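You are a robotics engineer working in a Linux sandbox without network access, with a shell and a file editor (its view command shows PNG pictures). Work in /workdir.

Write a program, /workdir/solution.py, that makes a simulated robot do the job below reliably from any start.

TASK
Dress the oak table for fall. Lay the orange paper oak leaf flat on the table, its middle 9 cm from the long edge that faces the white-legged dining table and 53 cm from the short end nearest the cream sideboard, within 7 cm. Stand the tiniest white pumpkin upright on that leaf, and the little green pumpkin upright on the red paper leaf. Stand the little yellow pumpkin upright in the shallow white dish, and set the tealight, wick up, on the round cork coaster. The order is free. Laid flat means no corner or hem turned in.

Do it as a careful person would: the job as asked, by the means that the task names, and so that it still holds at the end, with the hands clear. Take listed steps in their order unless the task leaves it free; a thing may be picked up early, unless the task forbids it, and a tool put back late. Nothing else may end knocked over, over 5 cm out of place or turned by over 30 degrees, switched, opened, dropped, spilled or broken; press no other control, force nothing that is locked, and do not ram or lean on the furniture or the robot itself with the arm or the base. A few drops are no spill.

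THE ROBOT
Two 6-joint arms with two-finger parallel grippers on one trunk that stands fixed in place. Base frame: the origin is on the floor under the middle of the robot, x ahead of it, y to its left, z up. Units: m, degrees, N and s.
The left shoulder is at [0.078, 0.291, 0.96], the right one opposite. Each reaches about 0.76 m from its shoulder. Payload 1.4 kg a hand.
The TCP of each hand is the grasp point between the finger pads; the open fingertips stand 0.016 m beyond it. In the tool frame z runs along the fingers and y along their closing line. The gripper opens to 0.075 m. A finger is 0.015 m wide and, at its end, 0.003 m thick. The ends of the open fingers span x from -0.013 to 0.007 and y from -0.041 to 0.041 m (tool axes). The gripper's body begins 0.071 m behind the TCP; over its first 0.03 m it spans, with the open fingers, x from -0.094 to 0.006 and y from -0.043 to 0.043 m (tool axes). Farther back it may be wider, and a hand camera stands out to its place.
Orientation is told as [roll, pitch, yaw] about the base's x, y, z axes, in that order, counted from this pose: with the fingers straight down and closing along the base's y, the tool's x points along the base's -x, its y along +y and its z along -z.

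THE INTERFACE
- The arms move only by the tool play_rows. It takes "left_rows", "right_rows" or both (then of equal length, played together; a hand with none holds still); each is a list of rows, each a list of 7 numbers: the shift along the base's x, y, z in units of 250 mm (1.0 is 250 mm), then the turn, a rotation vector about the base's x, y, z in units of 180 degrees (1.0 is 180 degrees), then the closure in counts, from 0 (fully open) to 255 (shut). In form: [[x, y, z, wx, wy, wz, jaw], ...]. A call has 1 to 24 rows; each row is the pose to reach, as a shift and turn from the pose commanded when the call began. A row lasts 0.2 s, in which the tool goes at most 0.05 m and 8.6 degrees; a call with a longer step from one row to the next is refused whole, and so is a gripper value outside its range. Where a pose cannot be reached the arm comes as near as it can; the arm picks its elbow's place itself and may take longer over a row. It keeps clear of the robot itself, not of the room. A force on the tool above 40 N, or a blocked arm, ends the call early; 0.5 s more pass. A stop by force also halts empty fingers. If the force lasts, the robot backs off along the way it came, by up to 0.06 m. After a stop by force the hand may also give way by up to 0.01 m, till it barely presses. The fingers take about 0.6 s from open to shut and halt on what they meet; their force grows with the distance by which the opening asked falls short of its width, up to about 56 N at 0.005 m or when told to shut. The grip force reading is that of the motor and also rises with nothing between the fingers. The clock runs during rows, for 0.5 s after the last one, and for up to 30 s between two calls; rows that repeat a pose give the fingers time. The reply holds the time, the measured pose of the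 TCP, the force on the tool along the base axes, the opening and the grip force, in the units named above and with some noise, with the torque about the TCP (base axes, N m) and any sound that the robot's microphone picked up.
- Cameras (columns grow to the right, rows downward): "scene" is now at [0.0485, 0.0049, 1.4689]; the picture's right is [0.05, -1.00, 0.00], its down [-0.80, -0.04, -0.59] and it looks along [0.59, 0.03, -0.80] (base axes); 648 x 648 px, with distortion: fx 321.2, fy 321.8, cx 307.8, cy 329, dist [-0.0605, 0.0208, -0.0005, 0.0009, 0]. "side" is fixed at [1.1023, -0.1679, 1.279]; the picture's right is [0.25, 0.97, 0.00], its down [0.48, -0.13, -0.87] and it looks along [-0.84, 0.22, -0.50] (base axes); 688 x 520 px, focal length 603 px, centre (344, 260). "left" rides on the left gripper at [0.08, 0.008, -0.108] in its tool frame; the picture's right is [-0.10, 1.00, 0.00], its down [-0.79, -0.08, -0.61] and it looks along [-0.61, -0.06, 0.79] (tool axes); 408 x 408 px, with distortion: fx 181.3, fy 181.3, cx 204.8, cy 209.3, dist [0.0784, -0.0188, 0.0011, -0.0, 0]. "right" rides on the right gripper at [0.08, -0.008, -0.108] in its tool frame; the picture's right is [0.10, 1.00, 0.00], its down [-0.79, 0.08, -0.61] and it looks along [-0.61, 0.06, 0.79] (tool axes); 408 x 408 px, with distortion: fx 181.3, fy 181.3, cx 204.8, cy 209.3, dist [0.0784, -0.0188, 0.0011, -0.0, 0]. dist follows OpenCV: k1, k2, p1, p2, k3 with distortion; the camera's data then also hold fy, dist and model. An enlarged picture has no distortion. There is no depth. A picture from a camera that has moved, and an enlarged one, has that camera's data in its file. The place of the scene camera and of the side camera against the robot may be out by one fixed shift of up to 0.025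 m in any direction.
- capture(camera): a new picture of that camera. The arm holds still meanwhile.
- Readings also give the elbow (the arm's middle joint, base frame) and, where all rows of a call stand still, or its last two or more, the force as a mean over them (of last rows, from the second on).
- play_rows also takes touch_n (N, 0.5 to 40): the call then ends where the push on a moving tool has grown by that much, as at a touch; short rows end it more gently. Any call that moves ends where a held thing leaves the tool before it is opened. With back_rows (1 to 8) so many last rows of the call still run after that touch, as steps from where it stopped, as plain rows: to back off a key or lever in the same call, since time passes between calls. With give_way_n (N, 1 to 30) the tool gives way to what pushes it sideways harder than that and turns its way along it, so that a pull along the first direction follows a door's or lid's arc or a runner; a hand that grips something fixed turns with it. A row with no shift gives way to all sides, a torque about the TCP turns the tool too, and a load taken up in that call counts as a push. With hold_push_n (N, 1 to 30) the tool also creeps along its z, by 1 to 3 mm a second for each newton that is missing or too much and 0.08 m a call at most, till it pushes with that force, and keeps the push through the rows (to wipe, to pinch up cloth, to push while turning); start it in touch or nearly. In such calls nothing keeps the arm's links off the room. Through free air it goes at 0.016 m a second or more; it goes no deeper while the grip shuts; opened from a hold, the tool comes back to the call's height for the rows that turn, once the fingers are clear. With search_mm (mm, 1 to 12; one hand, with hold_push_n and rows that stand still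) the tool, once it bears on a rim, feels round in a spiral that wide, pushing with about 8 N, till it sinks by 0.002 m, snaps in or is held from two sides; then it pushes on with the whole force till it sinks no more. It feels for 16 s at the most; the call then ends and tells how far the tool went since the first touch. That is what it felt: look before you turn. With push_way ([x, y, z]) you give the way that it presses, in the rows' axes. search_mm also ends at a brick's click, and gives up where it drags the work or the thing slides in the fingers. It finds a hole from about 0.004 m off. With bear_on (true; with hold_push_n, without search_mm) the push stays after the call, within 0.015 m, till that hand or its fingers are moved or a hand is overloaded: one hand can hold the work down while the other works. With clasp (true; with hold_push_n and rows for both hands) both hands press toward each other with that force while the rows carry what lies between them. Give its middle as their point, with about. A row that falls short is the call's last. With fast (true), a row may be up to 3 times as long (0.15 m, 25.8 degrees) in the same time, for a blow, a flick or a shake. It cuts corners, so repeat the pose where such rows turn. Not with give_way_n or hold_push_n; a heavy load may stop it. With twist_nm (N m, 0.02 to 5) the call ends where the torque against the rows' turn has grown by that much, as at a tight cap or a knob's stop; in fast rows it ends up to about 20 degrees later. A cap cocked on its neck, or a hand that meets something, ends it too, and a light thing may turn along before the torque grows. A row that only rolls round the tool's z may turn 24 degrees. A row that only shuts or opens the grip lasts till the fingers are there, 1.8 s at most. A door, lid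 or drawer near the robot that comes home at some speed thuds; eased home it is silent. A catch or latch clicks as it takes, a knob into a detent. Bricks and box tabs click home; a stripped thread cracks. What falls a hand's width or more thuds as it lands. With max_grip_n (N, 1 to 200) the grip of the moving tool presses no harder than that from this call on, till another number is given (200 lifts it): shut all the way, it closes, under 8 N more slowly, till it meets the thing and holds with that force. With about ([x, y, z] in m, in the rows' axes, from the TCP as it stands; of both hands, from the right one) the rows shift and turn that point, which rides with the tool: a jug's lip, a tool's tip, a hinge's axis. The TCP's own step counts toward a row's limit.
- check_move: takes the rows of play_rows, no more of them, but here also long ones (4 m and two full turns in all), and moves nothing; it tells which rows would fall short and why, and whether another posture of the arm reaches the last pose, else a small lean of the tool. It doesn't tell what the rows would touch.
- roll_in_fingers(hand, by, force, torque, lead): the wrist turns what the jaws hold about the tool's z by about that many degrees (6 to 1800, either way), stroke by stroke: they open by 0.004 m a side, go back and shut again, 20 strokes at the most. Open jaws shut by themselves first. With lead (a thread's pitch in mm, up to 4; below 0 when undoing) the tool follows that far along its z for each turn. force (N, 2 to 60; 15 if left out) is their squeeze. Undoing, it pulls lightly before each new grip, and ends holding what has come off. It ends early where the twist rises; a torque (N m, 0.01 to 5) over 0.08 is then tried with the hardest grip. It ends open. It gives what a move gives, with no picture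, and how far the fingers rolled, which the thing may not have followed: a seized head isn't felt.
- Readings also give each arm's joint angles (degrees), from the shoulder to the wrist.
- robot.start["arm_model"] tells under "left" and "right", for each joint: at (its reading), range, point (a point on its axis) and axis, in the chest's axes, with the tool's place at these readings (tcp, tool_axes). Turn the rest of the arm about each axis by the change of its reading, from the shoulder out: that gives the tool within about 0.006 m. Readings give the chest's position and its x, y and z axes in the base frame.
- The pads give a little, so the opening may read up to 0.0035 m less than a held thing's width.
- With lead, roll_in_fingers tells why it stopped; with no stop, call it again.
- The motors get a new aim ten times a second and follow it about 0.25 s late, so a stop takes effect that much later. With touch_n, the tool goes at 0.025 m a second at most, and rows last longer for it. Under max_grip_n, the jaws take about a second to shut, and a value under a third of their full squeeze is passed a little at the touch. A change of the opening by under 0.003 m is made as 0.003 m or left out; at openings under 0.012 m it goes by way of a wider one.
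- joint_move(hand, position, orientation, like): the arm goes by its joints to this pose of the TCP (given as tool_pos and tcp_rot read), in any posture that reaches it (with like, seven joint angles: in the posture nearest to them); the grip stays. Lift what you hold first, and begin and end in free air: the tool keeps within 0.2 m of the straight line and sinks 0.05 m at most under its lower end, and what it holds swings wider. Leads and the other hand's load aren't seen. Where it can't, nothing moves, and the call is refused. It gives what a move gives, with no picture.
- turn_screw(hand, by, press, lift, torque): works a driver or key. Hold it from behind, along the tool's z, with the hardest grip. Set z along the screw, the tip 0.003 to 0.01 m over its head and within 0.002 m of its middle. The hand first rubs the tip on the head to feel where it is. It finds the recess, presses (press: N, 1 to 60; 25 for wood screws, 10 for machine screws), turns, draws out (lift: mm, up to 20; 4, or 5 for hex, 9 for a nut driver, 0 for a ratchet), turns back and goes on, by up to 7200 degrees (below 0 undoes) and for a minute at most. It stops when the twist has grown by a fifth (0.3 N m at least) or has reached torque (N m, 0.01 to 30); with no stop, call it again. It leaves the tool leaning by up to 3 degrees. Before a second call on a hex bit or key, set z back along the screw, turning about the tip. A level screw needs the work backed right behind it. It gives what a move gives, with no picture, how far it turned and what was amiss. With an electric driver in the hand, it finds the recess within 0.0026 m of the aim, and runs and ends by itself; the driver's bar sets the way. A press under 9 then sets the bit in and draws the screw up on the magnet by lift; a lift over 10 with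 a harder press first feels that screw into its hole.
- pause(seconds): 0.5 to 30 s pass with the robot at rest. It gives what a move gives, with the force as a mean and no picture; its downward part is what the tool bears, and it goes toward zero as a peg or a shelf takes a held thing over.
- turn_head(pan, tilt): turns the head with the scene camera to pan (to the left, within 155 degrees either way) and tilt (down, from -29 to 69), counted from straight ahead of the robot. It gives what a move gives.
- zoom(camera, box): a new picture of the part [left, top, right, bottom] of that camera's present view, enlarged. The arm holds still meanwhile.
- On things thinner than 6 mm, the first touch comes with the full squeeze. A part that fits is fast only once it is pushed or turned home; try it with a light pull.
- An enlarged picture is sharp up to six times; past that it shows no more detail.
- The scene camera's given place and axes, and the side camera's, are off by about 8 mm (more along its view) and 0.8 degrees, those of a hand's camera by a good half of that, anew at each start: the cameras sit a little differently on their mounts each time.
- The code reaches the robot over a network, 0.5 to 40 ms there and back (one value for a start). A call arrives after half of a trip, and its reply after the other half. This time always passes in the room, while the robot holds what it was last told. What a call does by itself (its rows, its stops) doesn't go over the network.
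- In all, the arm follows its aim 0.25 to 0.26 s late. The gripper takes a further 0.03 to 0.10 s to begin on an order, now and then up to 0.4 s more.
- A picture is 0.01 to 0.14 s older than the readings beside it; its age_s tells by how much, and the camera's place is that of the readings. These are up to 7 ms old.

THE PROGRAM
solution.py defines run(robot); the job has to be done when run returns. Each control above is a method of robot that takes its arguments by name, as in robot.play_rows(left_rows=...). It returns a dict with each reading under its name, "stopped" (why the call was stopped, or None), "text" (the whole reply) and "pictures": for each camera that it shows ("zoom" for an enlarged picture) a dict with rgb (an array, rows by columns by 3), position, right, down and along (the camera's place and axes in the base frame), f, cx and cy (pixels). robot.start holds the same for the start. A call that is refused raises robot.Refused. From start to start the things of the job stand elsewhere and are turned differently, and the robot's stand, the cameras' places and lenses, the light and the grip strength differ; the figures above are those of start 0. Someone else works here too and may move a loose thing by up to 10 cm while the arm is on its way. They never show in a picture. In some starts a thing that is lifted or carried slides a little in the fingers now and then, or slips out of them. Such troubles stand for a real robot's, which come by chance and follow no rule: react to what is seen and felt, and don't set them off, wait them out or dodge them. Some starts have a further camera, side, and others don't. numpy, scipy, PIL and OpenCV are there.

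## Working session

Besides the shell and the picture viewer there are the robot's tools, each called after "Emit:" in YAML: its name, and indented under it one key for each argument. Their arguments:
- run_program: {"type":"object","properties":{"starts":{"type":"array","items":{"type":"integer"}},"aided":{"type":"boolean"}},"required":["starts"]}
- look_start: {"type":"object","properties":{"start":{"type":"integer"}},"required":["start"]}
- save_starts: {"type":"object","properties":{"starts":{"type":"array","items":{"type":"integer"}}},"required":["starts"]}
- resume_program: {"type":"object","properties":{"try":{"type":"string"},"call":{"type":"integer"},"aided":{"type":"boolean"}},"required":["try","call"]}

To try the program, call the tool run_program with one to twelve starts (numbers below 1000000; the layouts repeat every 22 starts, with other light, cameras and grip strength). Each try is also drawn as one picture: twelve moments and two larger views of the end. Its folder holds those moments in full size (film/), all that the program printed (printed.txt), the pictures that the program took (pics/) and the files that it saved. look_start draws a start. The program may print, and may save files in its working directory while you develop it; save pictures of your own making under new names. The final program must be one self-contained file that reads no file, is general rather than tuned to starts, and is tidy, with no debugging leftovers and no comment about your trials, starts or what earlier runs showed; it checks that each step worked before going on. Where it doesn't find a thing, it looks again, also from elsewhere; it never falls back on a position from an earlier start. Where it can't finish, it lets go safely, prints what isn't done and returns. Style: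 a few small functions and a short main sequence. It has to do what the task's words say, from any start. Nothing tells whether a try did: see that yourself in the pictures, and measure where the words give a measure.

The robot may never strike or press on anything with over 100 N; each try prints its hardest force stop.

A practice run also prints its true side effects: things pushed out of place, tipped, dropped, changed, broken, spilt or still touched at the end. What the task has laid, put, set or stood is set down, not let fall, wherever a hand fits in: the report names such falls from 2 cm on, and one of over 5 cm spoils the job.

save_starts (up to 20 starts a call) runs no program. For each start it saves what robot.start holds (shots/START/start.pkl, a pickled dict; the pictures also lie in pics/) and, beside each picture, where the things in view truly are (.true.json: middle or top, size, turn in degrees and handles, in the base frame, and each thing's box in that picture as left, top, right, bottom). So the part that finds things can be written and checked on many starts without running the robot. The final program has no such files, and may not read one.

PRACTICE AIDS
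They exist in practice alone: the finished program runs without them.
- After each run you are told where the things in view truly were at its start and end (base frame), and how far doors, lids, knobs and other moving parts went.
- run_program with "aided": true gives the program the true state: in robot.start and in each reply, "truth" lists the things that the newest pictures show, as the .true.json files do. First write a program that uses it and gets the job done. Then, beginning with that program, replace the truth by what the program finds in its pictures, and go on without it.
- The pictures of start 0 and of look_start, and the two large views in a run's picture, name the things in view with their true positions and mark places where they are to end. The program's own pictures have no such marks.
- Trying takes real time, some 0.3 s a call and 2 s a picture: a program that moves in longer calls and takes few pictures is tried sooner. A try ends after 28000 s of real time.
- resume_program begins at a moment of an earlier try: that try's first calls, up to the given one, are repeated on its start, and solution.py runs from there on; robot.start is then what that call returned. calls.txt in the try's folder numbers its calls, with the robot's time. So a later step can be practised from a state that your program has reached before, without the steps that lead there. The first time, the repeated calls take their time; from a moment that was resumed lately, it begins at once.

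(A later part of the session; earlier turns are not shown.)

```bash
cd /workdir; ls; wc -l main.py
```

```text
__pycache__
build.sh
debug.py
exp_drag.py
exp_look.py
exp_p2.py
exp_push.py
exp_rake.py
exp_sag.py
exp_slip.py
exp_span.py
exp_tip.py
main.py
old1.py
old3.py
old4.py
old5.py
old7.py
pics
runs
shots
solution.py
start0
tools
view
1168 main.py
```

View /workdir/view/a.png

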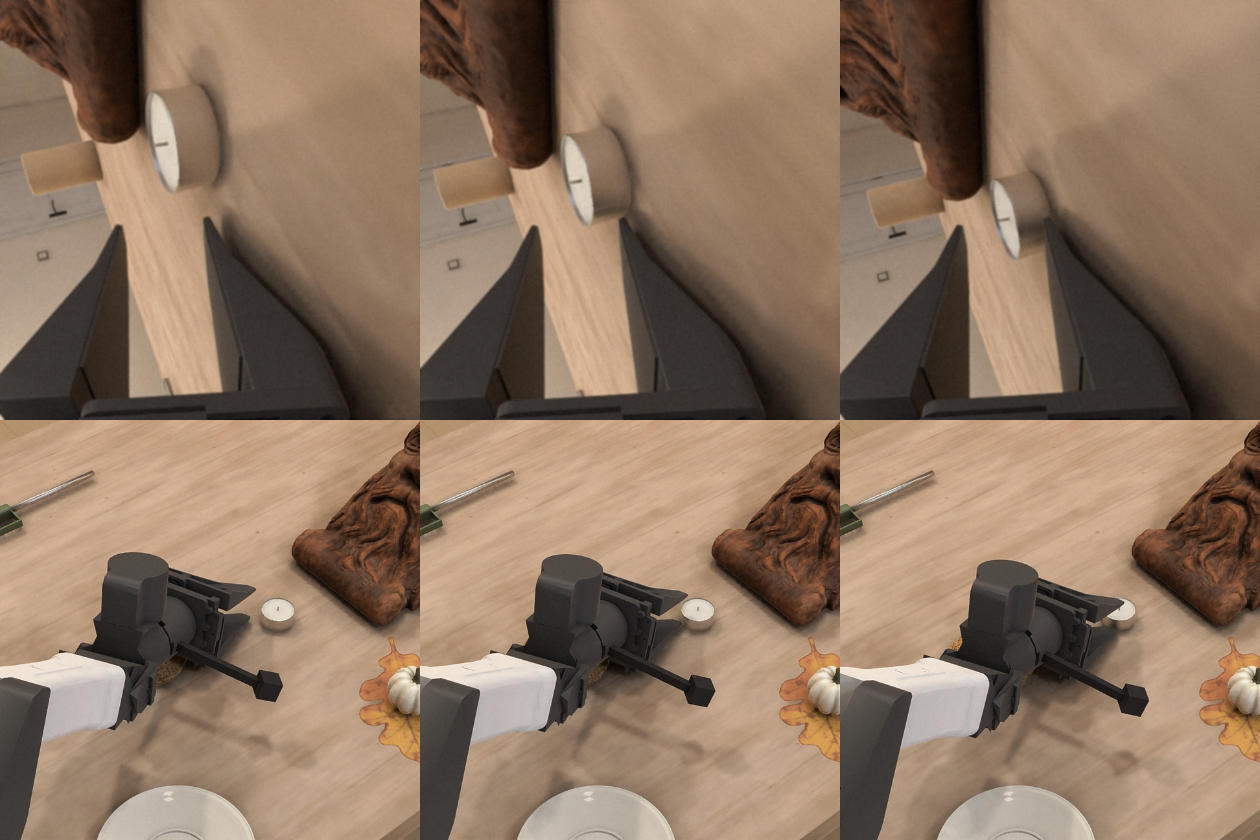

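```bash
cd /workdir; sed -n 1,420p main.py
```

```text
"""Dresses the oak table for fall.

The head camera surveys the table, the next job within reach is planned round the other things,
and a hand camera guides the last centimetres. The next survey shows whether the job has held;
if it has not, it is planned anew. Lengths are in metres, angles in degrees.
"""
from collections import Counter, namedtuple
from itertools import product

import cv2
import numpy as np
from numpy.linalg import norm
from scipy import ndimage
from scipy.optimize import least_squares
from scipy.spatial import cKDTree
from scipy.spatial.transform import Rotation

# ------------------------------------------------------------------ the job

TABLE = 0.78
LEAF_FROM_EDGE, LEAF_FROM_END = 0.09, 0.53
TIPPED = 25
UP = np.array([0.0, 0.0, 1.0])

# A thing's outline is a spheroid (radius, half its depth) whose middle is `level` over its foot.
Kind = namedtuple('Kind', 'colour radius depth level height')
KINDS = {
    'yellow pumpkin': Kind('yellow', 0.0335, 0.0275, 0.027, 0.062),
    'green pumpkin': Kind('green', 0.0325, 0.028, 0.026, 0.066),
    'white pumpkin': Kind('white', 0.027, 0.023, 0.021, 0.052),
    'tealight': Kind('white', 0.0193, 0.001, 0.017, 0.017),
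    'dish': Kind('white', 0.0745, 0.002, 0.019, 0.020),
    'coaster': Kind('cork', 0.05, 0.003, 0.004, 0.006),
    'oak leaf': Kind('orange', 0.065, 0, 0, 0),
    'red leaf': Kind('red', 0.065, 0, 0, 0),
}
PUMPKINS = ('white pumpkin', 'green pumpkin', 'yellow pumpkin')
SOLIDS = ('tealight', *PUMPKINS)

# Where a thing belongs, how high that seat is, how far off its middle the thing may be aimed
# and within what distance it counts as in place. Far jobs come first, while the way is free.
Job = namedtuple('Job', 'base seat slack within')
JOBS = {
    'tealight': Job('coaster', 0.006, 0.028, 0.034),
    'green pumpkin': Job('red leaf', 0.0, 0.021, 0.030),
    'oak leaf': Job('leaf spot', 0.0, 0.036, 0.045),
    'white pumpkin': Job('oak leaf', 0.0, 0.021, 0.030),
    'yellow pumpkin': Job('dish', 0.006, 0.007, 0.025),
}


class Trouble(Exception):
    """A step has not gone as planned."""


def flat(vector):
    return vector * (1 - UP)


def unit(vector):
    return vector / np.maximum(norm(vector, axis=-1, keepdims=True), 1e-9)


def angle_of(cosine):
    return np.degrees(np.arccos(np.clip(cosine, -1, 1)))


def heading(vector):
    return np.degrees(np.arctan2(vector[..., 1], vector[..., 0]))


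# ------------------------------------------------------------------ the arms
# Joints from the arm's root on: azimuth, shoulder, elbow, wrist pitch, wrist sway, roll.

ROOTS = {'left': np.array([0.06, 0.3, 0.96]), 'right': np.array([0.06, -0.3, 0.96])}
OFFSET, UPPER_ARM, FOREARM, WRIST_LINK, STRAIGHT = 0.02, 0.264, 0.2522, 0.074, 13.76
SPAN = 0.513
WRIST = np.array([-0.044, 0, -0.1663])
FINGERS_DOWN = np.diag([-1.0, 1.0, -1.0])
JOINT_LOW = np.array([-140, -84, 0, -84, -84, -114])
JOINT_HIGH = np.array([140, 114, 135, 84, 84, 114])
FOLDED = np.array([0.0, -10, 95, 70, 0, 0])
OPEN, GRIP_FORCE = 0.075, 10
FRICTION = np.array([0.2, 0.7, 0.45, 0.42, 0.25, 0.25])


def turn(axis, degrees):
    cos, sin = np.cos(np.radians(degrees)), np.sin(np.radians(degrees))
    matrix, i, j = np.zeros(np.shape(cos) + (3, 3)), (axis + 1) % 3, (axis + 2) % 3
    matrix[..., axis, axis], matrix[..., i, i], matrix[..., j, j] = 1, cos, cos
    matrix[..., j, i], matrix[..., i, j] = sin, -sin
    return matrix


def attitude(yaw, tilt, roll=0.0):
    """Tool axes with the fingers tilted from straight down toward the heading `yaw`."""
    return turn(2, yaw) @ turn(1, -tilt) @ FINGERS_DOWN @ turn(2, roll)


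def joints_for(root, tcp, axes):
    """The joints that come nearest to a pose, and by how much the arm could stretch further."""
    wrist = tcp + axes @ WRIST - root
    azimuth = heading(wrist)
    local = turn(2, -azimuth) @ axes
    pitch = np.arctan2(-local[..., 2, 2], local[..., 0, 2])
    out = norm(wrist[..., :2], axis=-1) - OFFSET - WRIST_LINK * np.cos(pitch)
    up = wrist[..., 2] + WRIST_LINK * np.sin(pitch)
    span = np.clip(np.hypot(out, up), 0.1, SPAN)
    bend = np.arccos((span ** 2 - UPPER_ARM ** 2 - FOREARM ** 2) / (2 * UPPER_ARM * FOREARM))
    shoulder = np.arctan2(out, up) - np.arcsin(FOREARM * np.sin(bend) / span)
    elbow = bend + np.radians(STRAIGHT)
    rest = [shoulder, elbow, pitch + np.pi / 2 - shoulder - elbow,
            np.arcsin(np.clip(local[..., 1, 2], -1, 1)),
            np.arctan2(local[..., 1, 0], local[..., 1, 1])]
    return np.stack([azimuth, *np.degrees(rest)], -1), SPAN - np.hypot(out, up)


def links(root, joints):
    """The places of the elbow, the pitch joint and the wrist."""
    azimuth, shoulder, elbow, pitch = np.moveaxis(joints, -1, 0)[:4]
    plane = turn(2, azimuth)
    places = [root + OFFSET * plane[..., 0]]
    for length, lean in ((UPPER_ARM, shoulder), (FOREARM, shoulder + elbow - STRAIGHT),
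                         (WRIST_LINK, shoulder + elbow + pitch)):
        places.append(places[-1] + length * (plane @ turn(1, lean))[..., 2])
    return places[1:]


def pose_of(root, joints):
    axes = (turn(2, joints[..., 0]) @ turn(1, joints[..., 1:4].sum(-1) - 90)
            @ turn(2, joints[..., 4]) @ turn(1, 90) @ turn(2, joints[..., 5]))
    return links(root, joints)[-1] - axes @ WRIST, axes


def within_reach(root, pose):
    return pose_of(root, joints_for(root, *pose)[0])


def swing_from(start, end):
    """The rotation vectors that take tool axes into other ones."""
    return Rotation.from_matrix(end @ np.swapaxes(start, -1, -2)).as_rotvec()


def between(start, end, count=12):
    """Poses along the straight way from one pose to another."""
    share = np.linspace(0, 1, count)[:, None]
    return (start[0] + share * (end[0] - start[0]),
            Rotation.from_rotvec(share * swing_from(start[1], end[1])).as_matrix() @ start[1])


def rows_needed(start, end, stride, degrees):
    return np.maximum(norm(end[0] - start[0], axis=-1) / stride,
                      np.degrees(norm(swing_from(start[1], end[1]), axis=-1)) / degrees)


class Arm:
    """One arm. Its aim leads each joint by that joint's friction, which it learns as it moves.

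    Its readings are shifted so that its camera sees things where the head camera does.
    """

    def __init__(self, robot, side):
        self.robot, self.side, self.reply = robot, side, robot.start
        self.shift, self.mount, self.sighted = np.zeros(3), np.zeros(3), {}
        self.aim, self.wanted = self.pose(), self.joints()
        self.opening, self.friction = OPEN, FRICTION.copy()

    @property
    def root(self):
        return ROOTS[self.side] + self.shift

    def pose(self):
        angles = self.reply[self.side + '_tcp_rot']
        axes = Rotation.from_euler('xyz', angles, degrees=True).as_matrix() @ FINGERS_DOWN
        return self.reply[self.side + '_tool_pos'] + self.shift, axes

    def correct(self, gap):
        self.shift, self.aim = self.shift - gap, (self.aim[0] - gap, self.aim[1])

    def agree_with(self, places):
        """Takes it for its own error if the head has found a thing near where the hand last saw it."""
        for name in set(self.sighted) & set(places):
            if norm(flat(gap := self.sighted[name] - places[name])) < 0.075:
                self.correct(gap)
        self.sighted = {}

    def joints(self):
        return joints_for(self.root, *self.pose())[0]

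    def width(self):
        return self.reply[self.side + '_width']

    def play(self, postures, **options):
        """Commands joint postures row by row, with rows put in where a step would be too long."""
        aims = [self.aim]
        for pose in zip(*pose_of(self.root, postures)):
            count = 2 + int(rows_needed(aims[-1], pose, 0.048, 8.3))
            aims += [*zip(*between(aims[-1], pose, count))][1:]
        jaw = round(255 * (1 - self.opening / OPEN))
        for first in range(1, len(aims), 24):
            batch = aims[first:first + 24]
            options[self.side + '_rows'] = [
                np.r_[(tcp - self.aim[0]) / 0.25, swing_from(self.aim[1], axes) / np.pi].tolist() + [jaw]
                for tcp, axes in batch]
            self.reply, self.aim = self.robot.play_rows(**options), batch[-1]
            if self.reply['stopped']:
                self.aim, self.wanted = self.pose(), self.joints()
                raise Trouble(f'the {self.side} arm {self.reply["stopped"]}')

    def follow(self, waypoints, stride=0.03, free=True):
        """Goes through joint postures, by at most `stride` a row; not `free` means near a touch.

        The straighter the elbow, the slower it goes: there a quick hand strays from its readings.
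        """
        corners = [self.joints() if free else self.wanted, *waypoints]
        corners = np.clip(corners, JOINT_LOW - 3, JOINT_HIGH + 3)
        fine = np.concatenate([np.linspace(a, b, 10) for a, b in zip(corners, corners[1:])])
        rows = rows_needed(pose_of(self.root, fine[:-1]), pose_of(self.root, fine[1:]), stride, 5)
        rows = np.r_[0, np.maximum(rows, abs(np.diff(420 / (fine[:, 2] - STRAIGHT)))).cumsum()]
        marks = np.linspace(0, rows[-1], int(rows[-1]) + 2)
        path = np.transpose([np.interp(marks, rows, joint) for joint in fine.T])
        ways = np.clip(np.diff(path, axis=0) / 0.06, -1, 1)
        self.wanted = path[-1]
        self.play(path[1:] + self.friction * ways)
        if free:
            if norm(self.pose()[0] - pose_of(self.root, self.wanted)[0]) > 0.025:
                raise Trouble(f'the {self.side} arm has fallen short')
            short = np.clip(self.wanted - self.joints(), -0.5, 0.5) * np.trunc(ways[-1])
            self.friction = np.clip(self.friction + 0.3 * short, FRICTION / 2, 1.6 * FRICTION)

    def line(self, *poses, stride=0.03, free=True):
        start = self.pose() if free else pose_of(self.root, self.wanted)
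        legs = [joints_for(self.root, *between(a, b))[0][1:] for a, b in zip((start, *poses), poses)]
        self.follow(np.concatenate(legs), stride, free)

    def feel_down(self, depth, step=0.003):
        """Sinks in small steps until the hand is held up; says whether it was."""
        tcp, axes = pose_of(self.root, self.wanted)
        lags = [self.pose()[0][2] - tcp[2]]
        for sunk in np.arange(step, depth + step, step):
            self.line((tcp - sunk * UP, axes), free=False)
            lags.append(self.pose()[0][2] - (tcp[2] - sunk))
            if len(lags) > 2 and lags[-1] - lags[-3] > 1.4 * step and lags[-1] > step:
                return True
        return False

    def set_fingers(self, opening):
        """Eases the aim to where the arm is, then moves the fingers."""
        self.wanted = self.joints()
        self.play(self.wanted[None])
        self.opening = opening
        self.play(self.wanted[None], max_grip_n=GRIP_FORCE)

    def holds(self):
        return self.opening == 0 and self.width() > 0.02 and self.reply[self.side + '_grip_force'] > 2

    def unfold(self, tcp, axes):
        """Swings round folded, then comes down on a pose from above."""
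        above = joints_for(self.root, tcp + 0.05 * UP, axes)[0]
        self.follow([np.r_[above[0], FOLDED[1:]], above, joints_for(self.root, tcp, axes)[0]])

    def park(self, aside=125):
        """Lets go, setting down what it still holds; rises, folds and swings out of the head's view."""
        if self.holds():
            self.feel_down(0.15)
        if self.opening == 0:
            self.set_fingers(OPEN)
        tcp, axes = self.pose()
        high = flat(tcp) + max(TABLE + 0.17, tcp[2]) * UP
        rise = joints_for(self.root, *between((tcp, axes), (high, axes)))[0]
        aside *= np.sign(ROOTS[self.side][1])
        self.follow([*rise, np.r_[rise[-1, 0], FOLDED[1:]], np.r_[aside, FOLDED[1:]]])
        self.restate_aim()

    def restate_aim(self):
        """Commands the aim outright, so that the robot surely counts the next rows from it."""
        self.aim = pose_of(self.root, self.wanted)
        angles = Rotation.from_matrix(self.aim[1] @ FINGERS_DOWN).as_euler('xyz', degrees=True)
        self.reply = self.robot.joint_move(hand=self.side, position=(self.aim[0] - self.shift).tolist(),
                                           orientation=angles.tolist())

    def picture(self, box=(0, 0, 408, 408)):
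        return zoom(self.robot, self.side, box)

    def check_camera(self):
        """Parks in stages, and measures how the camera sits on its mount by what stays dark."""
        pictures = []
        for aside in (75, 100, 125):
            self.park(aside)
            pictures.append(self.picture((104, 150, 304, 350)))
        grey = np.max([picture['rgb'].mean(2) for picture in pictures], 0)
        self.mount = mount_error(Camera(pictures[-1]), grey, *self.pose(), self.width())

    def look(self, box=(0, 0, 408, 408)):
        tcp, axes = self.pose()
        return View(self.picture(box), self.shift + axes @ self.mount, tcp)

    def close_up(self, place, half=72):
        whole = Camera(self.picture(), self.shift)
        pixel = np.clip(206 + (whole.project(place) - whole.centre) * 181 / whole.focal, half, 408 - half)
        return self.look([*(pixel - half), *(pixel + half)])


# ------------------------------------------------------------------ seeing
# Colours are log(R/G), log(G/B) and log brightness, less those of the table's wood.
# Each has a rule for its pixels, its typical hue and how far a patch may be from that.

COLOURS = {
    'white': (lambda a, b, v: (a + 0.6 * b < -0.075) & (b < 0.04) & (a > -0.3) & (v > -0.6),
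              (-0.14, -0.115), 0.125),
    'green': (lambda a, b, v: (a - 0.5 * b < -0.13) & (b > 0.05) & (v > -1.3), (-0.18, 0.23), 0.12),
    'yellow': (lambda a, b, v: (b > 0.25) & (a < 0.12 + 0.15 * b) & (a > -0.05), (0.09, 0.72), 0.22),
    'cork': (lambda a, b, v: (b + 0.5 * a > 0.16) & (a > -0.02) & (a < 0.28) & (v > -0.8),
             (0.08, 0.28), 0.08),
    'orange': (lambda a, b, v: (a + 0.5 * b > 0.18) & (a < 0.34) & (v > -0.6), (0.2, 0.29), 0.1),
    'red': (lambda a, b, v: (a > 0.3) & (v > -0.8), (0.54, 0.18), 0.18),
}
Sighting = namedtuple('Sighting', 'quality place')


def by_quality(sightings):
    return sorted(sightings, key=lambda sighting: -sighting.quality)


def disc(size):
    return cv2.getStructuringElement(cv2.MORPH_ELLIPSE, (size, size))


def pieces(mask):
    count, labels, stats, _ = cv2.connectedComponentsWithStats(cv2.morphologyEx(mask, cv2.MORPH_OPEN, disc(3)))
    return [labels == i for i in range(1, count) if stats[i, cv2.CC_STAT_AREA] > 25]


def local_mean(image, mask):
    weight = np.float32(mask)[..., None]
    return cv2.blur(image * weight, (15, 15)) / (cv2.blur(weight, (15, 15))[..., None] + 1e-6)


def outline_of(mask):
    contours = cv2.findContours(mask.astype(np.uint8), cv2.RETR_EXTERNAL, cv2.CHAIN_APPROX_NONE)[0]
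    return max(contours, key=len)[:, 0]


def zoom(robot, camera, box):
    return robot.zoom(camera=camera, box=[float(side) for side in box])['pictures']['zoom']


class Camera:
    """The geometry of an undistorted picture whose stated place is out by `shift`."""

    def __init__(self, picture, shift=0):
        self.eye = np.array(picture['position']) + shift
        self.axes = np.array([picture['right'], picture['down'], picture['along']])
        self.focal, self.centre = picture['f'], np.array([picture['cx'], picture['cy']])

    def rays(self, pixels):
        slopes = (pixels - self.centre) / self.focal
        return unit(np.concatenate([slopes, np.ones_like(slopes[..., :1])], -1) @ self.axes)

    def on_plane(self, pixels, height=TABLE):
        rays = self.rays(pixels)
        return self.eye + rays * (height - self.eye[2]) / np.minimum(rays[..., 2:], -1e-3)

    def project(self, points):
        local = (points - self.eye) @ self.axes.T
        return self.centre + self.focal * local[..., :2] / np.maximum(local[..., 2:], 1e-3)

    def sample(self, image, points, outside):
        pixels = self.project(points).astype(np.float32)
        return cv2.remap(image, pixels, None, cv2.INTER_LINEAR, borderValue=(outside,) * 3)


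class View(Camera):
    """A picture with its colours set against the wood that shows round a given point."""

    def __init__(self, picture, shift, around):
        super().__init__(picture, shift)
        log = np.log(cv2.GaussianBlur(picture['rgb'].astype(np.float32), (0, 0), 0.8) + 4)
        a, b, v = log[..., 0] - log[..., 1], log[..., 1] - log[..., 2], log.mean(2)
        ground = self.on_plane(np.dstack(np.indices(a.shape)[::-1]))
        wood = ((norm(flat(ground - around), axis=2) < 0.3) & (v > 4.1)
                & (a > 0.08) & (a < 0.3) & (b > 0.06) & (b < 0.35))
        self.tone = np.dstack([a, b, v])
        self.tone -= np.median(self.tone[wood], 0) if wood.any() else np.float32([0.19, 0.19, 5])
        robot = (self.tone[..., 2] < -0.9) & (self.tone[..., 1] < 0)
        self.blind = np.pad(cv2.dilate(robot.astype(np.uint8), disc(7))[2:-2, 2:-2], 2,
                            constant_values=1)

    def patches(self, colour):
        """Masks of a colour, each reaching to where the hue is halfway to that of its surroundings."""
        rule, typical, tolerance = COLOURS[colour]
        hue, mask = self.tone[..., :2], rule(*self.tone.transpose(2, 0, 1)).astype(np.uint8)
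        mask = sum((patch for patch in pieces(mask) if norm(np.median(hue[patch], 0) - typical) < tolerance),
                   np.zeros_like(mask))
        wide = cv2.dilate(mask, disc(7))
        own, other = (norm(hue - local_mean(hue, part), axis=2) for part in (mask, 1 - wide))
        return pieces(mask | wide & (own < other))

    def find(self, name, expected=None, height_doubt=0.001):
        """All that looks like the thing, the best first."""
        kind, patches = KINDS[name], self.patches(KINDS[name].colour)
        if kind.height:
            found = [each for patch in patches for each in self.fit_round(patch, kind, expected, height_doubt)]
        else:
            found = self.fit_leaves(patches, kind)
        return by_quality(found)

    def open_edge(self, patch):
        """A patch's outline, but for where the robot or the picture's border cuts it."""
        edge = outline_of(patch)
        return edge[self.blind[edge[:, 1], edge[:, 0]] == 0]

    def fit_leaves(self, patches, kind):
        """A leaf is the hull of a large patch and the small ones near it, since it may be covered."""
        edges = [self.on_plane(outline_of(patch))[:, :2].astype(np.float32) for patch in patches]
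        for edge in (edge for edge in edges if 0.0015 < cv2.contourArea(edge) < 0.016):
            near = [other for other in edges if norm(other - edge.mean(0), axis=1).max() < 0.13]
            hull = cv2.moments(cv2.convexHull(np.concatenate([edge, *near])))
            middle = np.array([hull['m10'] / hull['m00'], hull['m01'] / hull['m00'], TABLE])
            yield Sighting(1 - 2 * abs(np.sqrt(hull['m00'] / np.pi) / kind.radius - 1), middle)
```

```bash
cd /workdir; sed -n 420,800p main.py
```

```text
            yield Sighting(1 - 2 * abs(np.sqrt(hull['m00'] / np.pi) / kind.radius - 1), middle)

    def fit_round(self, patch, kind, expected, height_doubt):
        """Fits the kind's outline to a patch; the quality is the share of it that is seen."""
        patch = ndimage.binary_fill_holes(cv2.morphologyEx(patch.astype(np.uint8), cv2.MORPH_CLOSE, disc(5)))
        edge = self.open_edge(patch)
        inside = cv2.distanceTransform(np.pad(patch, 1).astype(np.uint8), cv2.DIST_L2, 5)[1:-1, 1:-1].copy()
        height = TABLE + kind.level if expected is None else expected[2]
        stretch = np.array([1, 1, kind.radius / kind.depth])
        rays, tolerance = unit(self.rays(edge) * stretch), 0.06 * kind.radius

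        def misses(place, rays):
            return (norm(np.cross((place - self.eye) * stretch, rays), axis=1) - kind.radius) / tolerance

        for _ in range(3):
            _, thickness, _, pixel = cv2.minMaxLoc(inside)
            cv2.circle(inside, pixel, int(thickness * 1.3), 0, -1)
            place = self.on_plane(np.array(pixel), height)
            if expected is not None and unit(self.eye - expected)[2] < 0.45:
                place = self.eye + unit(place - self.eye) * norm(expected - self.eye)
            if not max(3.5, 0.2 * self.focal * kind.radius / norm(place - self.eye)) < thickness:
                continue
            for gate in (8, 3.3):
                near = rays[abs(misses(place, rays)) < gate]
                if len(near) >= 15:
                    place = least_squares(
                        lambda p: np.r_[misses(p, near), np.full(10, 0.3 * (p[2] - height) / height_doubt)],
                        place, loss='soft_l1', x_scale=0.01).x
            spokes = edge[abs(misses(place, rays)) < 1.6] - self.project(place)
            on_table = abs(place[2] - height) < 0.012 + 2 * height_doubt
            yield Sighting(on_table * len(set(heading(spokes) // 15)) / 24, place)

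    def fit_disc(self, edge, kind):
        """Fits an ellipse to a small level disc; its long axis gives the range at any slant."""
        rays = self.rays(edge)
        sight = unit(rays.mean(0))
        across = unit(np.cross(sight, UP))
        axes = np.array([across, np.cross(across, sight)])
        points = rays @ axes.T / (rays @ sight)[:, None]
        size = np.ptp(points[:, 0]) / 2

        def spokes(ellipse):
            return (points / size - ellipse[:2]) @ turn(2, ellipse[4])[:2, :2] / ellipse[2:4]

        def misses(ellipse):
            out = norm(spokes(ellipse), axis=1)
            beyond = (out - 1) * out / norm(spokes(ellipse) / ellipse[2:4], axis=1)
            return (beyond + 0.5 / self.focal / size) / 0.03

        def strain(ellipse):
            return np.repeat([(ellipse[3] / ellipse[2] + sight[2]) / 0.15, ellipse[4] / 15], 10)

        ellipse = np.array([0, 0, 1, np.ptp(points[:, 1]) / 2 / size, 0])
        for loss in ('soft_l1', 'cauchy'):
            ellipse = least_squares(lambda each: np.r_[misses(each), strain(each)], ellipse,
                                    loss=loss, x_scale=[1, 1, 1, 1, 60]).x
        shown = len(set(heading(spokes(ellipse)[abs(misses(ellipse)) < 1.6]) // 15)) / 24
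        toward = unit(sight + size * ellipse[:2] @ axes)
        return Sighting(shown - 0.2 * abs(strain(ellipse)).max(),
                        self.eye + toward * kind.radius / (size * ellipse[2]))

    def fit_rim(self, kind, place, stem=UP):
        """Moves a pumpkin's outline to where the tone steps most, which holds in shadow too."""
        squash = np.eye(3) - (1 - kind.depth / kind.radius) * np.outer(stem, stem)
        across = unit(np.cross(place - self.eye, UP))
        ways = [across, unit(np.cross(across, place - self.eye)), 15 * (place - self.eye)]
        for size in (0.002, 0.0007):
            sight = np.linalg.solve(squash, place - self.eye)
            circle = Rotation.from_rotvec(np.radians(np.c_[0:360:10]) * unit(sight)).apply(unit(np.cross(sight, UP)))
            rim = circle @ squash / np.sqrt(kind.radius ** -2 - norm(sight) ** -2)
            places = place + size * np.mgrid[-7:8, -7:8, -7:8].reshape(3, -1).T @ ways
            outer, inner = (self.sample(self.tone, places[:, None] + scale * rim, 0) for scale in (1.06, 0.94))
            scores = np.tanh(norm((outer - inner) * [13, 7, 3], axis=2)).mean(1)
            place = places[scores.argmax()]
        return Sighting(scores.max() - 0.1, place)

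    def spot(self, name, expected, within, stem=UP):
        """The thing's place as a hand sees it, if that is near where it is expected; else None."""
        kind, found = KINDS[name], self.find(name, expected, height_doubt=0.011)
        if name == 'tealight':
            edges = map(self.open_edge, self.patches(kind.colour))
            found = [self.fit_disc(edge, kind) for edge in edges if len(edge) > 40]
        elif name in PUMPKINS:
            guesses = [self.eye + unit(place - self.eye) * norm(expected - self.eye) for _, place in found]
            found = [self.fit_rim(kind, guess, stem) for guess in (expected, *guesses)
                     if norm(guess - expected) < 0.12]
        found = by_quality(Sighting(quality - 2 * norm(place - expected), place) for quality, place in found
                           if quality > 0.45 and abs(place[2] - expected[2]) < 0.04)
        return found[0].place if found and norm(flat(found[0].place - expected)) < within else None

    def rib_axis(self, kind, place):
        """The axis of a pumpkin: the one whose meridians follow the ribs best."""
        frames = turn(2, 137.5 * np.arange(1500)) @ turn(1, angle_of(np.linspace(1, 0, 1500)))
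        polar, around = np.meshgrid(np.arange(15, 170, 10), np.arange(0, 360, 5))
        normals = (turn(2, around) @ turn(1, polar))[..., 2].reshape(-1, 3)
        skin = 0.95 * normals * [kind.radius, kind.radius, kind.depth] * (1 - 0.3 * UP * normals ** 8)
        size = self.focal * kind.radius / norm(self.eye - place)
        fine, coarse = (cv2.GaussianBlur(self.tone[..., 2], (0, 0), size / part) for part in (30, 10))
        ribs = self.sample(np.clip(fine - coarse, -0.08, 0.08), place + skin @ frames.transpose(0, 2, 1), 0)
        shown = (unit(self.eye - place) @ frames @ normals.T > 0.4).reshape(-1, *polar.shape)
        meridians = (ribs.reshape(shown.shape) * shown).sum(2) ** 2 / (shown.sum(2) + 1)
        return frames[np.argmax(meridians.sum(1) / shown.sum((1, 2))), :, 2]

    def stem_of(self, kind, place):
        """The way that a pumpkin's stem points: to the end where a stalk stands out from its flanks."""
        place = self.fit_rim(kind, place).place
        axis, toward_eye = self.rib_axis(kind, place), unit(self.eye - place)
        across = np.linspace(-0.015, 0.015, 31)[:, None] * unit(np.cross(axis, toward_eye))
        stalk = np.linspace(0.85 * kind.depth, kind.height - kind.level - 0.003, 8)[:, None, None]

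        def contrast(end):
            strip = cv2.blur(self.sample(self.tone, place + stalk * end + across, 0), (4, 1))
            flanks = norm(strip[:, 10:-10] - [strip[:, :-20], strip[:, 20:]], axis=3)
            return flanks.min(0).mean(0).max() - 0.05 * end @ toward_eye

        return axis if angle_of(axis[2]) < TIPPED else max(axis, -axis, key=contrast)


def mount_error(camera, grey, tcp, axes, width):
    """The camera's shift, in tool axes, that puts the fingertips where they show; none if in doubt."""
    tips = tcp + np.array([[0.004, side * (width / 2 + 0.0035), 0.016] for side in (-1, 1)]) @ axes.T
    grey = cv2.GaussianBlur(grey, (0, 0), 0.8)
    expected, seen, half = camera.project(tips), [], int(0.1 * camera.focal)
    for corner in np.maximum(expected.astype(int) - half, 0):
        crop = grey[corner[1]:corner[1] + 3 * half, corner[0]:corner[0] + 2 * half]
        dark, light = np.percentile(crop, 3), np.median(crop[:half // 2])
        mask = cv2.morphologyEx((crop < (dark + light) / 2).astype(np.uint8), cv2.MORPH_OPEN, disc(3))
        if light < 2 * dark or not mask.any():
            return np.zeros(3)
        edge = outline_of(mask)
        seen.append(corner + edge[edge[:, 1] <= edge[:, 1].min() + 1].mean(0))
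    toward_tips, ray = tips.mean(0) - camera.eye, camera.rays(np.mean(seen, 0))
    scale = norm(expected[1] - expected[0]) / norm(seen[1] - seen[0])
    error = (toward_tips - ray * scale * (toward_tips @ camera.axes[2]) / (ray @ camera.axes[2])) @ axes
    return error * (norm(error) < 0.015)


def table_frame(view, places):
    """The table's near left corner and its axes: inward and to the right along the long edge."""
    middle = np.r_[places.mean(0)[:2], TABLE]
    tone = view.tone * np.float32([3, 3, 1])
    no_wood = (view.tone[..., 2] < -0.9) | (norm(view.tone[..., :2], axis=2) > 0.15)
    tone[cv2.dilate(no_wood.astype(np.uint8), disc(7)) > 0] = np.nan

    def steps(outward, along, stretch):
        """Changes of tone across lines that lie ever further out, beyond all the things."""
        distances = ((places - middle) @ outward).max() + np.arange(0.015, 0.3, 0.002)
        tones = view.sample(tone, middle + distances[:, None, None] * outward + stretch[:, None] * along, np.nan)
        return distances[2:-2], np.clip(np.nan_to_num(tones[:-4] - tones[4:]), -0.09, 0.09).mean(1)

    edges = []
    for yaw in heading(middle) + np.arange(-70, 70):
        inward, right = (turn(2, yaw) * [1, -1, 1]).T[:2]
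        distances, change = steps(-inward, right, np.arange(-0.3, 0.7, 0.01))
        edges.append((change[:, 2].max(), distances[change[:, 2].argmax()], inward, right))
    _, to_edge, inward, right = max(edges, key=lambda edge: edge[0])
    distances, change = steps(-right, inward, np.arange(0.02, 0.74, 0.005) - to_edge)
    strength = norm(change, axis=1)
    first = np.argmax(strength > 0.5 * strength.max())
    to_end = distances[first + strength[first:first + 6].argmax()]
    return middle - to_edge * inward - to_end * right, np.array([inward, right])


def from_edge(places, corner, axes):
    return ((places - corner) @ axes.T).min(-1)


def clutter_in(view, corner, axes, places):
    """Points that may be filled by things outside the job: all space that shows no bare wood.

    The carved bookend and the lid slope up from their left ends, which bounds the height there.
    """
    a, b, v = view.tone.transpose(2, 0, 1)
    mask = ((np.hypot(a, b) > 0.17) | (v < -0.75)).astype(np.uint8)
    for name, place in places.items():
        points = place + 1.25 * (shape_of(name) if name in SOLIDS else shape_of('dish') * [1, 1, 0] * KINDS[name].radius / 0.07)
        cv2.fillConvexPoly(mask, cv2.convexHull(view.project(points).astype(np.int32)), 0)
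    mask = cv2.morphologyEx(cv2.morphologyEx(mask, cv2.MORPH_OPEN, disc(3)), cv2.MORPH_CLOSE, disc(9))
    cells = corner + np.dstack(np.mgrid[0.01:0.6:0.006, 0.02:1.1:0.006]) @ axes
    filled = view.sample(mask, cells, 0) > 0
    columns = np.arange(filled.shape[1])
    run = 0.006 * (columns - np.maximum.accumulate(np.where(filled, 0, columns), axis=1))
    points = []
    for height in np.arange(0.005, 0.21, 0.01):
        filled &= (view.sample(mask, cells + height * UP, 0) > 0) & (height < 0.04 + 0.7 * run)
        points.append(cells[filled] + height * UP)
    return np.concatenate(points)


def shape_of(name):
    """Points that fill a thing, from its middle; of the dish only the rim."""
    kind = KINDS[name]
    points = np.mgrid[-0.076:0.077:0.004, -0.076:0.077:0.004, 0:0.07:0.004].reshape(3, -1).T
    points[:, 2] = kind.height - kind.level - points[:, 2]
    out, up = norm(points[:, :2], axis=1), points[:, 2]
    if 'pumpkin' in name:
        inside = (np.hypot(out / kind.radius, up / kind.depth) < 1.04) | (out < 0.007)
    else:
        inside = (out < kind.radius) & (out > kind.radius - 0.016)
    return points[inside & (up > -kind.level)]


class Scene(namedtuple('Scene', 'places tipped corner axes clutter arms')):
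    """The things of the job and how they lean, the table, what else is on it, and the arms."""

    def place(self, name):
        if name == 'leaf spot':
            return self.corner + [LEAF_FROM_EDGE, LEAF_FROM_END] @ self.axes
        return self.places[name]

    def stem(self, name):
        return self.tipped.get(name, UP)

    def changed(self, name, place):
        return self._replace(places={**self.places, name: place})

    def obstacles(self, but=None, also=None):
        things = [place + shape_of(name) for name, place in self.places.items()
                  if name != but and name in (*SOLIDS, 'dish', also)]
        return cKDTree(np.concatenate([self.clutter, PLATFORM, *things]), balanced_tree=False)

    def off_base(self, name):
        """How far a thing is from where it belongs; infinite if either is not seen."""
        base = JOBS[name].base
        if name not in self.places or base not in (*self.places, 'leaf spot'):
            return np.inf
        return norm(flat(self.place(name) - self.place(base)))

    def seat(self, name):
        return flat(self.place(JOBS[name].base)) + (TABLE + JOBS[name].seat) * UP

    def open_jobs(self):
        return [name for name, job in JOBS.items() if self.off_base(name) > job.within or name in self.tipped]

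    def with_others_done(self, but):
        scene = self
        for name in self.open_jobs():
            if but not in (name, JOBS[name].base) and np.isfinite(self.off_base(name)):
                scene = scene.changed(name, scene.seat(name) + KINDS[name].level * UP)
        return scene


def best_of(sightings, frame):
    """One place on the table for each thing; a patch goes to the kind that it fits best."""
    best, stacked = {}, [{name, job.base} for name, job in JOBS.items()]
    for (quality, place), name in sorted(sightings, key=lambda each: -each[0].quality):
        taken = any(norm(flat(place - other)) < 0.03 and {name, rival} not in stacked
                    for rival, (_, other) in best.items())
        on_table = norm(flat(place)) < 0.95 and (frame is None or from_edge(place, *frame) > 0)
        if quality > 0.55 and on_table and not taken:
            best.setdefault(name, Sighting(quality, place))
    return best


class Head:
    """The head camera, by whose measures all is planned."""

    def __init__(self, robot):
        self.robot, self.pan = robot, robot.start['head pan, tilt'][0]
        self.shift, self.frame = np.zeros(3), None

    def view(self, box=(0, 0, 648, 648), aside=0):
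        self.robot.turn_head(pan=self.pan + aside, tilt=54)
        return self.zoom(box)

    def zoom(self, box):
        return View(zoom(self.robot, 'scene', box), self.shift, turn(2, self.pan) @ [0.55, 0, TABLE])

    def close_up(self, whole, place, half=54):
        pixel = np.clip(whole.project(place), half, 648 - half)
        return self.zoom([*(pixel - half), *(pixel + half)])

    def find_things(self):
        """Looks ahead, then closer and to both sides, until all things are clearly seen."""
        sightings, wide = [], (110, 110, 538, 538)
        for box, aside in ((wide, 0), ((90, 180, 370, 460), 0), ((280, 180, 560, 460), 0), (wide, 25), (wide, -25)):
            view = self.view(box, aside)
            sightings += [(Sighting(quality - abs(aside) / 250, place), name)
                          for name in KINDS for quality, place in view.find(name)]
            best = best_of(sightings, self.frame)
            if len(best) == len(KINDS) and min(quality for quality, _ in best.values()) > 0.7:
                break
        if not best:
            raise Trouble('nothing of the job is to be seen')
        places = {name: place for name, (_, place) in best.items()}
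        for name, job in JOBS.items():
            if {name, job.base} <= set(places) and norm(flat(places[name] - places[job.base])) < 0.05:
                toward_eye = view.eye - places[name]
                places[name] = places[name] + toward_eye * job.seat / toward_eye[2]
        return places

    def face_work(self):
        """Turns to the things, and measures its height over them by the size of the dish."""
        places = self.find_things()
        self.pan = float(heading(np.mean([*places.values()], 0)))
        if 'dish' in places:
            close = self.close_up(self.view(), places['dish'], 75)
            for quality, dish in close.find('dish', height_doubt=1.0)[:1]:
                self.shift[2] += (quality > 0.7) * np.clip(TABLE + KINDS['dish'].level - dish[2], -0.035, 0.035)

    def survey(self, arms):
        places, whole = self.find_things(), self.view()
        self.frame = self.frame or table_frame(whole, np.array([*places.values()]))
        stems = {name: self.close_up(whole, places[name]).stem_of(KINDS[name], places[name])
                 for name in PUMPKINS if name in places}
        tipped = {name: stem for name, stem in stems.items() if angle_of(stem[2]) > TIPPED}
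        for arm in arms:
            arm.agree_with(places)
        return Scene(places, tipped, *self.frame, clutter_in(whole, *self.frame, places), arms)


# ------------------------------------------------------------------ planning

PLATFORM = np.mgrid[0.035:0.156:0.01, -0.405:0.406:0.01, 0.793:0.894:0.02].reshape(3, -1).T
HOVER, ROOMY, TIGHT = 0.09, 0.012, 0.002
MOST_TRIES = 10
SEARCH = np.array([(0.08, 0.06), (0.12, 0.26), (0.12, 0.5), (0.3, 0.1), (0.28, 0.36)])

# How a hand works on a thing: the point of the tool that meets it, that point's height over the
# thing's foot, the fingers' opening and the tilts, rolls and swings of the hand that are of use.
Hold = namedtuple('Hold', 'point height opening tilts rolls swings', defaults=([0], np.r_[-110:111:10]))
Stances = namedtuple('Stances', 'tcp axes room merit')
# A planned step; `start` and `end` are poses of the tool, `goal` is where the thing's foot ends.
Step = namedtuple('Step', 'merit room action arm name hold start end goal')
CHANCE = np.random.default_rng(0)
EDGE = np.array([0.007, 0, 0.016])
PRESS = Hold(np.array([-0.003, 0, 0.016]), 0, 0, np.r_[5:40:5, 40:74:2])


def grasp_of(name, distance):
    """A far pumpkin is taken higher up and nearer the fingertips, which lets the hand lie flatter."""
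    if name == 'tealight':
        return Hold(np.array([-0.002, 0, 0.010]), 0.010, 0.06, np.r_[0:40:5, 40:58:2])
    far = np.interp(distance, [0.705, 0.745], [0, 1])
    rolls = [0, -15, 15, -30, 30] + [-45, 45] * int(far > 0.5)
    return Hold(np.array([-0.002, 0, 0.003 + 0.006 * far]), KINDS[name].level + 0.001 + 0.005 * far,
                OPEN, np.r_[-40:40:5, 40:68:2], rolls)


def push_of(roll):
    """The hand lies on its side, and its lower fingertip stands on the table beside the tealight."""
    point = np.array([EDGE[0] + KINDS['tealight'].radius + 0.006, -0.018 * np.sign(roll), EDGE[2]])
    return Hold(point, 0.004, 0.033, np.r_[44:78:2], [roll], np.r_[-60:61:4])


def hand_spheres(opening):
    """The fingers, the body, the wrist and the camera as rows of x, y, z, radius in tool axes."""
    finger = [(x, out, z, radius) for z, out, radius, spread in (
        (0.013, 0.002, 0.003, (-0.010, 0.004)), (-0.003, 0.004, 0.004, (-0.014, 0.002)),
        (-0.02, 0.006, 0.006, (-0.03, -0.015, 0)), (-0.04, 0.010, 0.009, (-0.055, -0.028, -0.003)),
        (-0.058, 0.013, 0.013, (-0.081, -0.044, -0.007))) for x in spread]
    spheres = [(x, side * (opening / 2 + out), z, radius) for x, out, z, radius in finger for side in (-1, 1)]
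    spheres += [(x, y, -0.086, 0.016) for x in (-0.078, -0.044, -0.01) for y in (-0.027, 0.027)]
    spheres += [(-0.044, 0, -0.125, 0.037), (-0.044, 0, -0.166, 0.04)]
    spheres += [(x, 0, -0.12, 0.009) for x in (0.015, 0.04, 0.06)]
    return np.array(spheres + [(x, y, z, 0.012) for x, z in ((0.083, -0.112), (0.09, -0.121)) for y in (-0.01, 0.01)])


def room_at(root, tcp, axes, spheres, obstacles):
    """For each pose, the least of the gaps to the table and to obstacles and of the spare reach."""
    joints, spare = joints_for(root, tcp, axes)
    centres = tcp[:, None] + spheres[:, :3] @ axes.transpose(0, 2, 1)
    radii = spheres[:, 3] + 0.02 * norm(spheres[:, :3], axis=1)
    over_table = (centres[..., 2] - radii - TABLE)[:, spheres[:, 2] < -0.07].min(1)
    room = np.minimum(np.minimum(spare + 0.005, over_table), 2 * ROOMY)
    room[((joints < JOINT_LOW) | (joints > JOINT_HIGH)).any(1)] = -1
    alive = room > 0
    elbow, pitch_joint, _ = links(root, joints[alive])
    forearm = pitch_joint[:, None] + np.linspace(0, 1, 6)[:, None] * (elbow - pitch_joint)[:, None]
    gaps = obstacles.query(np.concatenate([centres[alive], forearm], 1), distance_upper_bound=0.07)[0]
    room[alive] = np.minimum(room[alive], (gaps - np.r_[radii, np.full(6, 0.04)]).min(1))
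    return room


def way_out(axes):
    """The direction in which a hand comes and goes: along its fingers, but steeply."""
    lean = flat(-axes[..., 2])
    lean = lean * np.minimum(1, 0.45 / np.maximum(norm(lean, axis=-1, keepdims=True), 1e-9))
    return lean + UP * np.sqrt(1 - (lean ** 2).sum(-1, keepdims=True))
```

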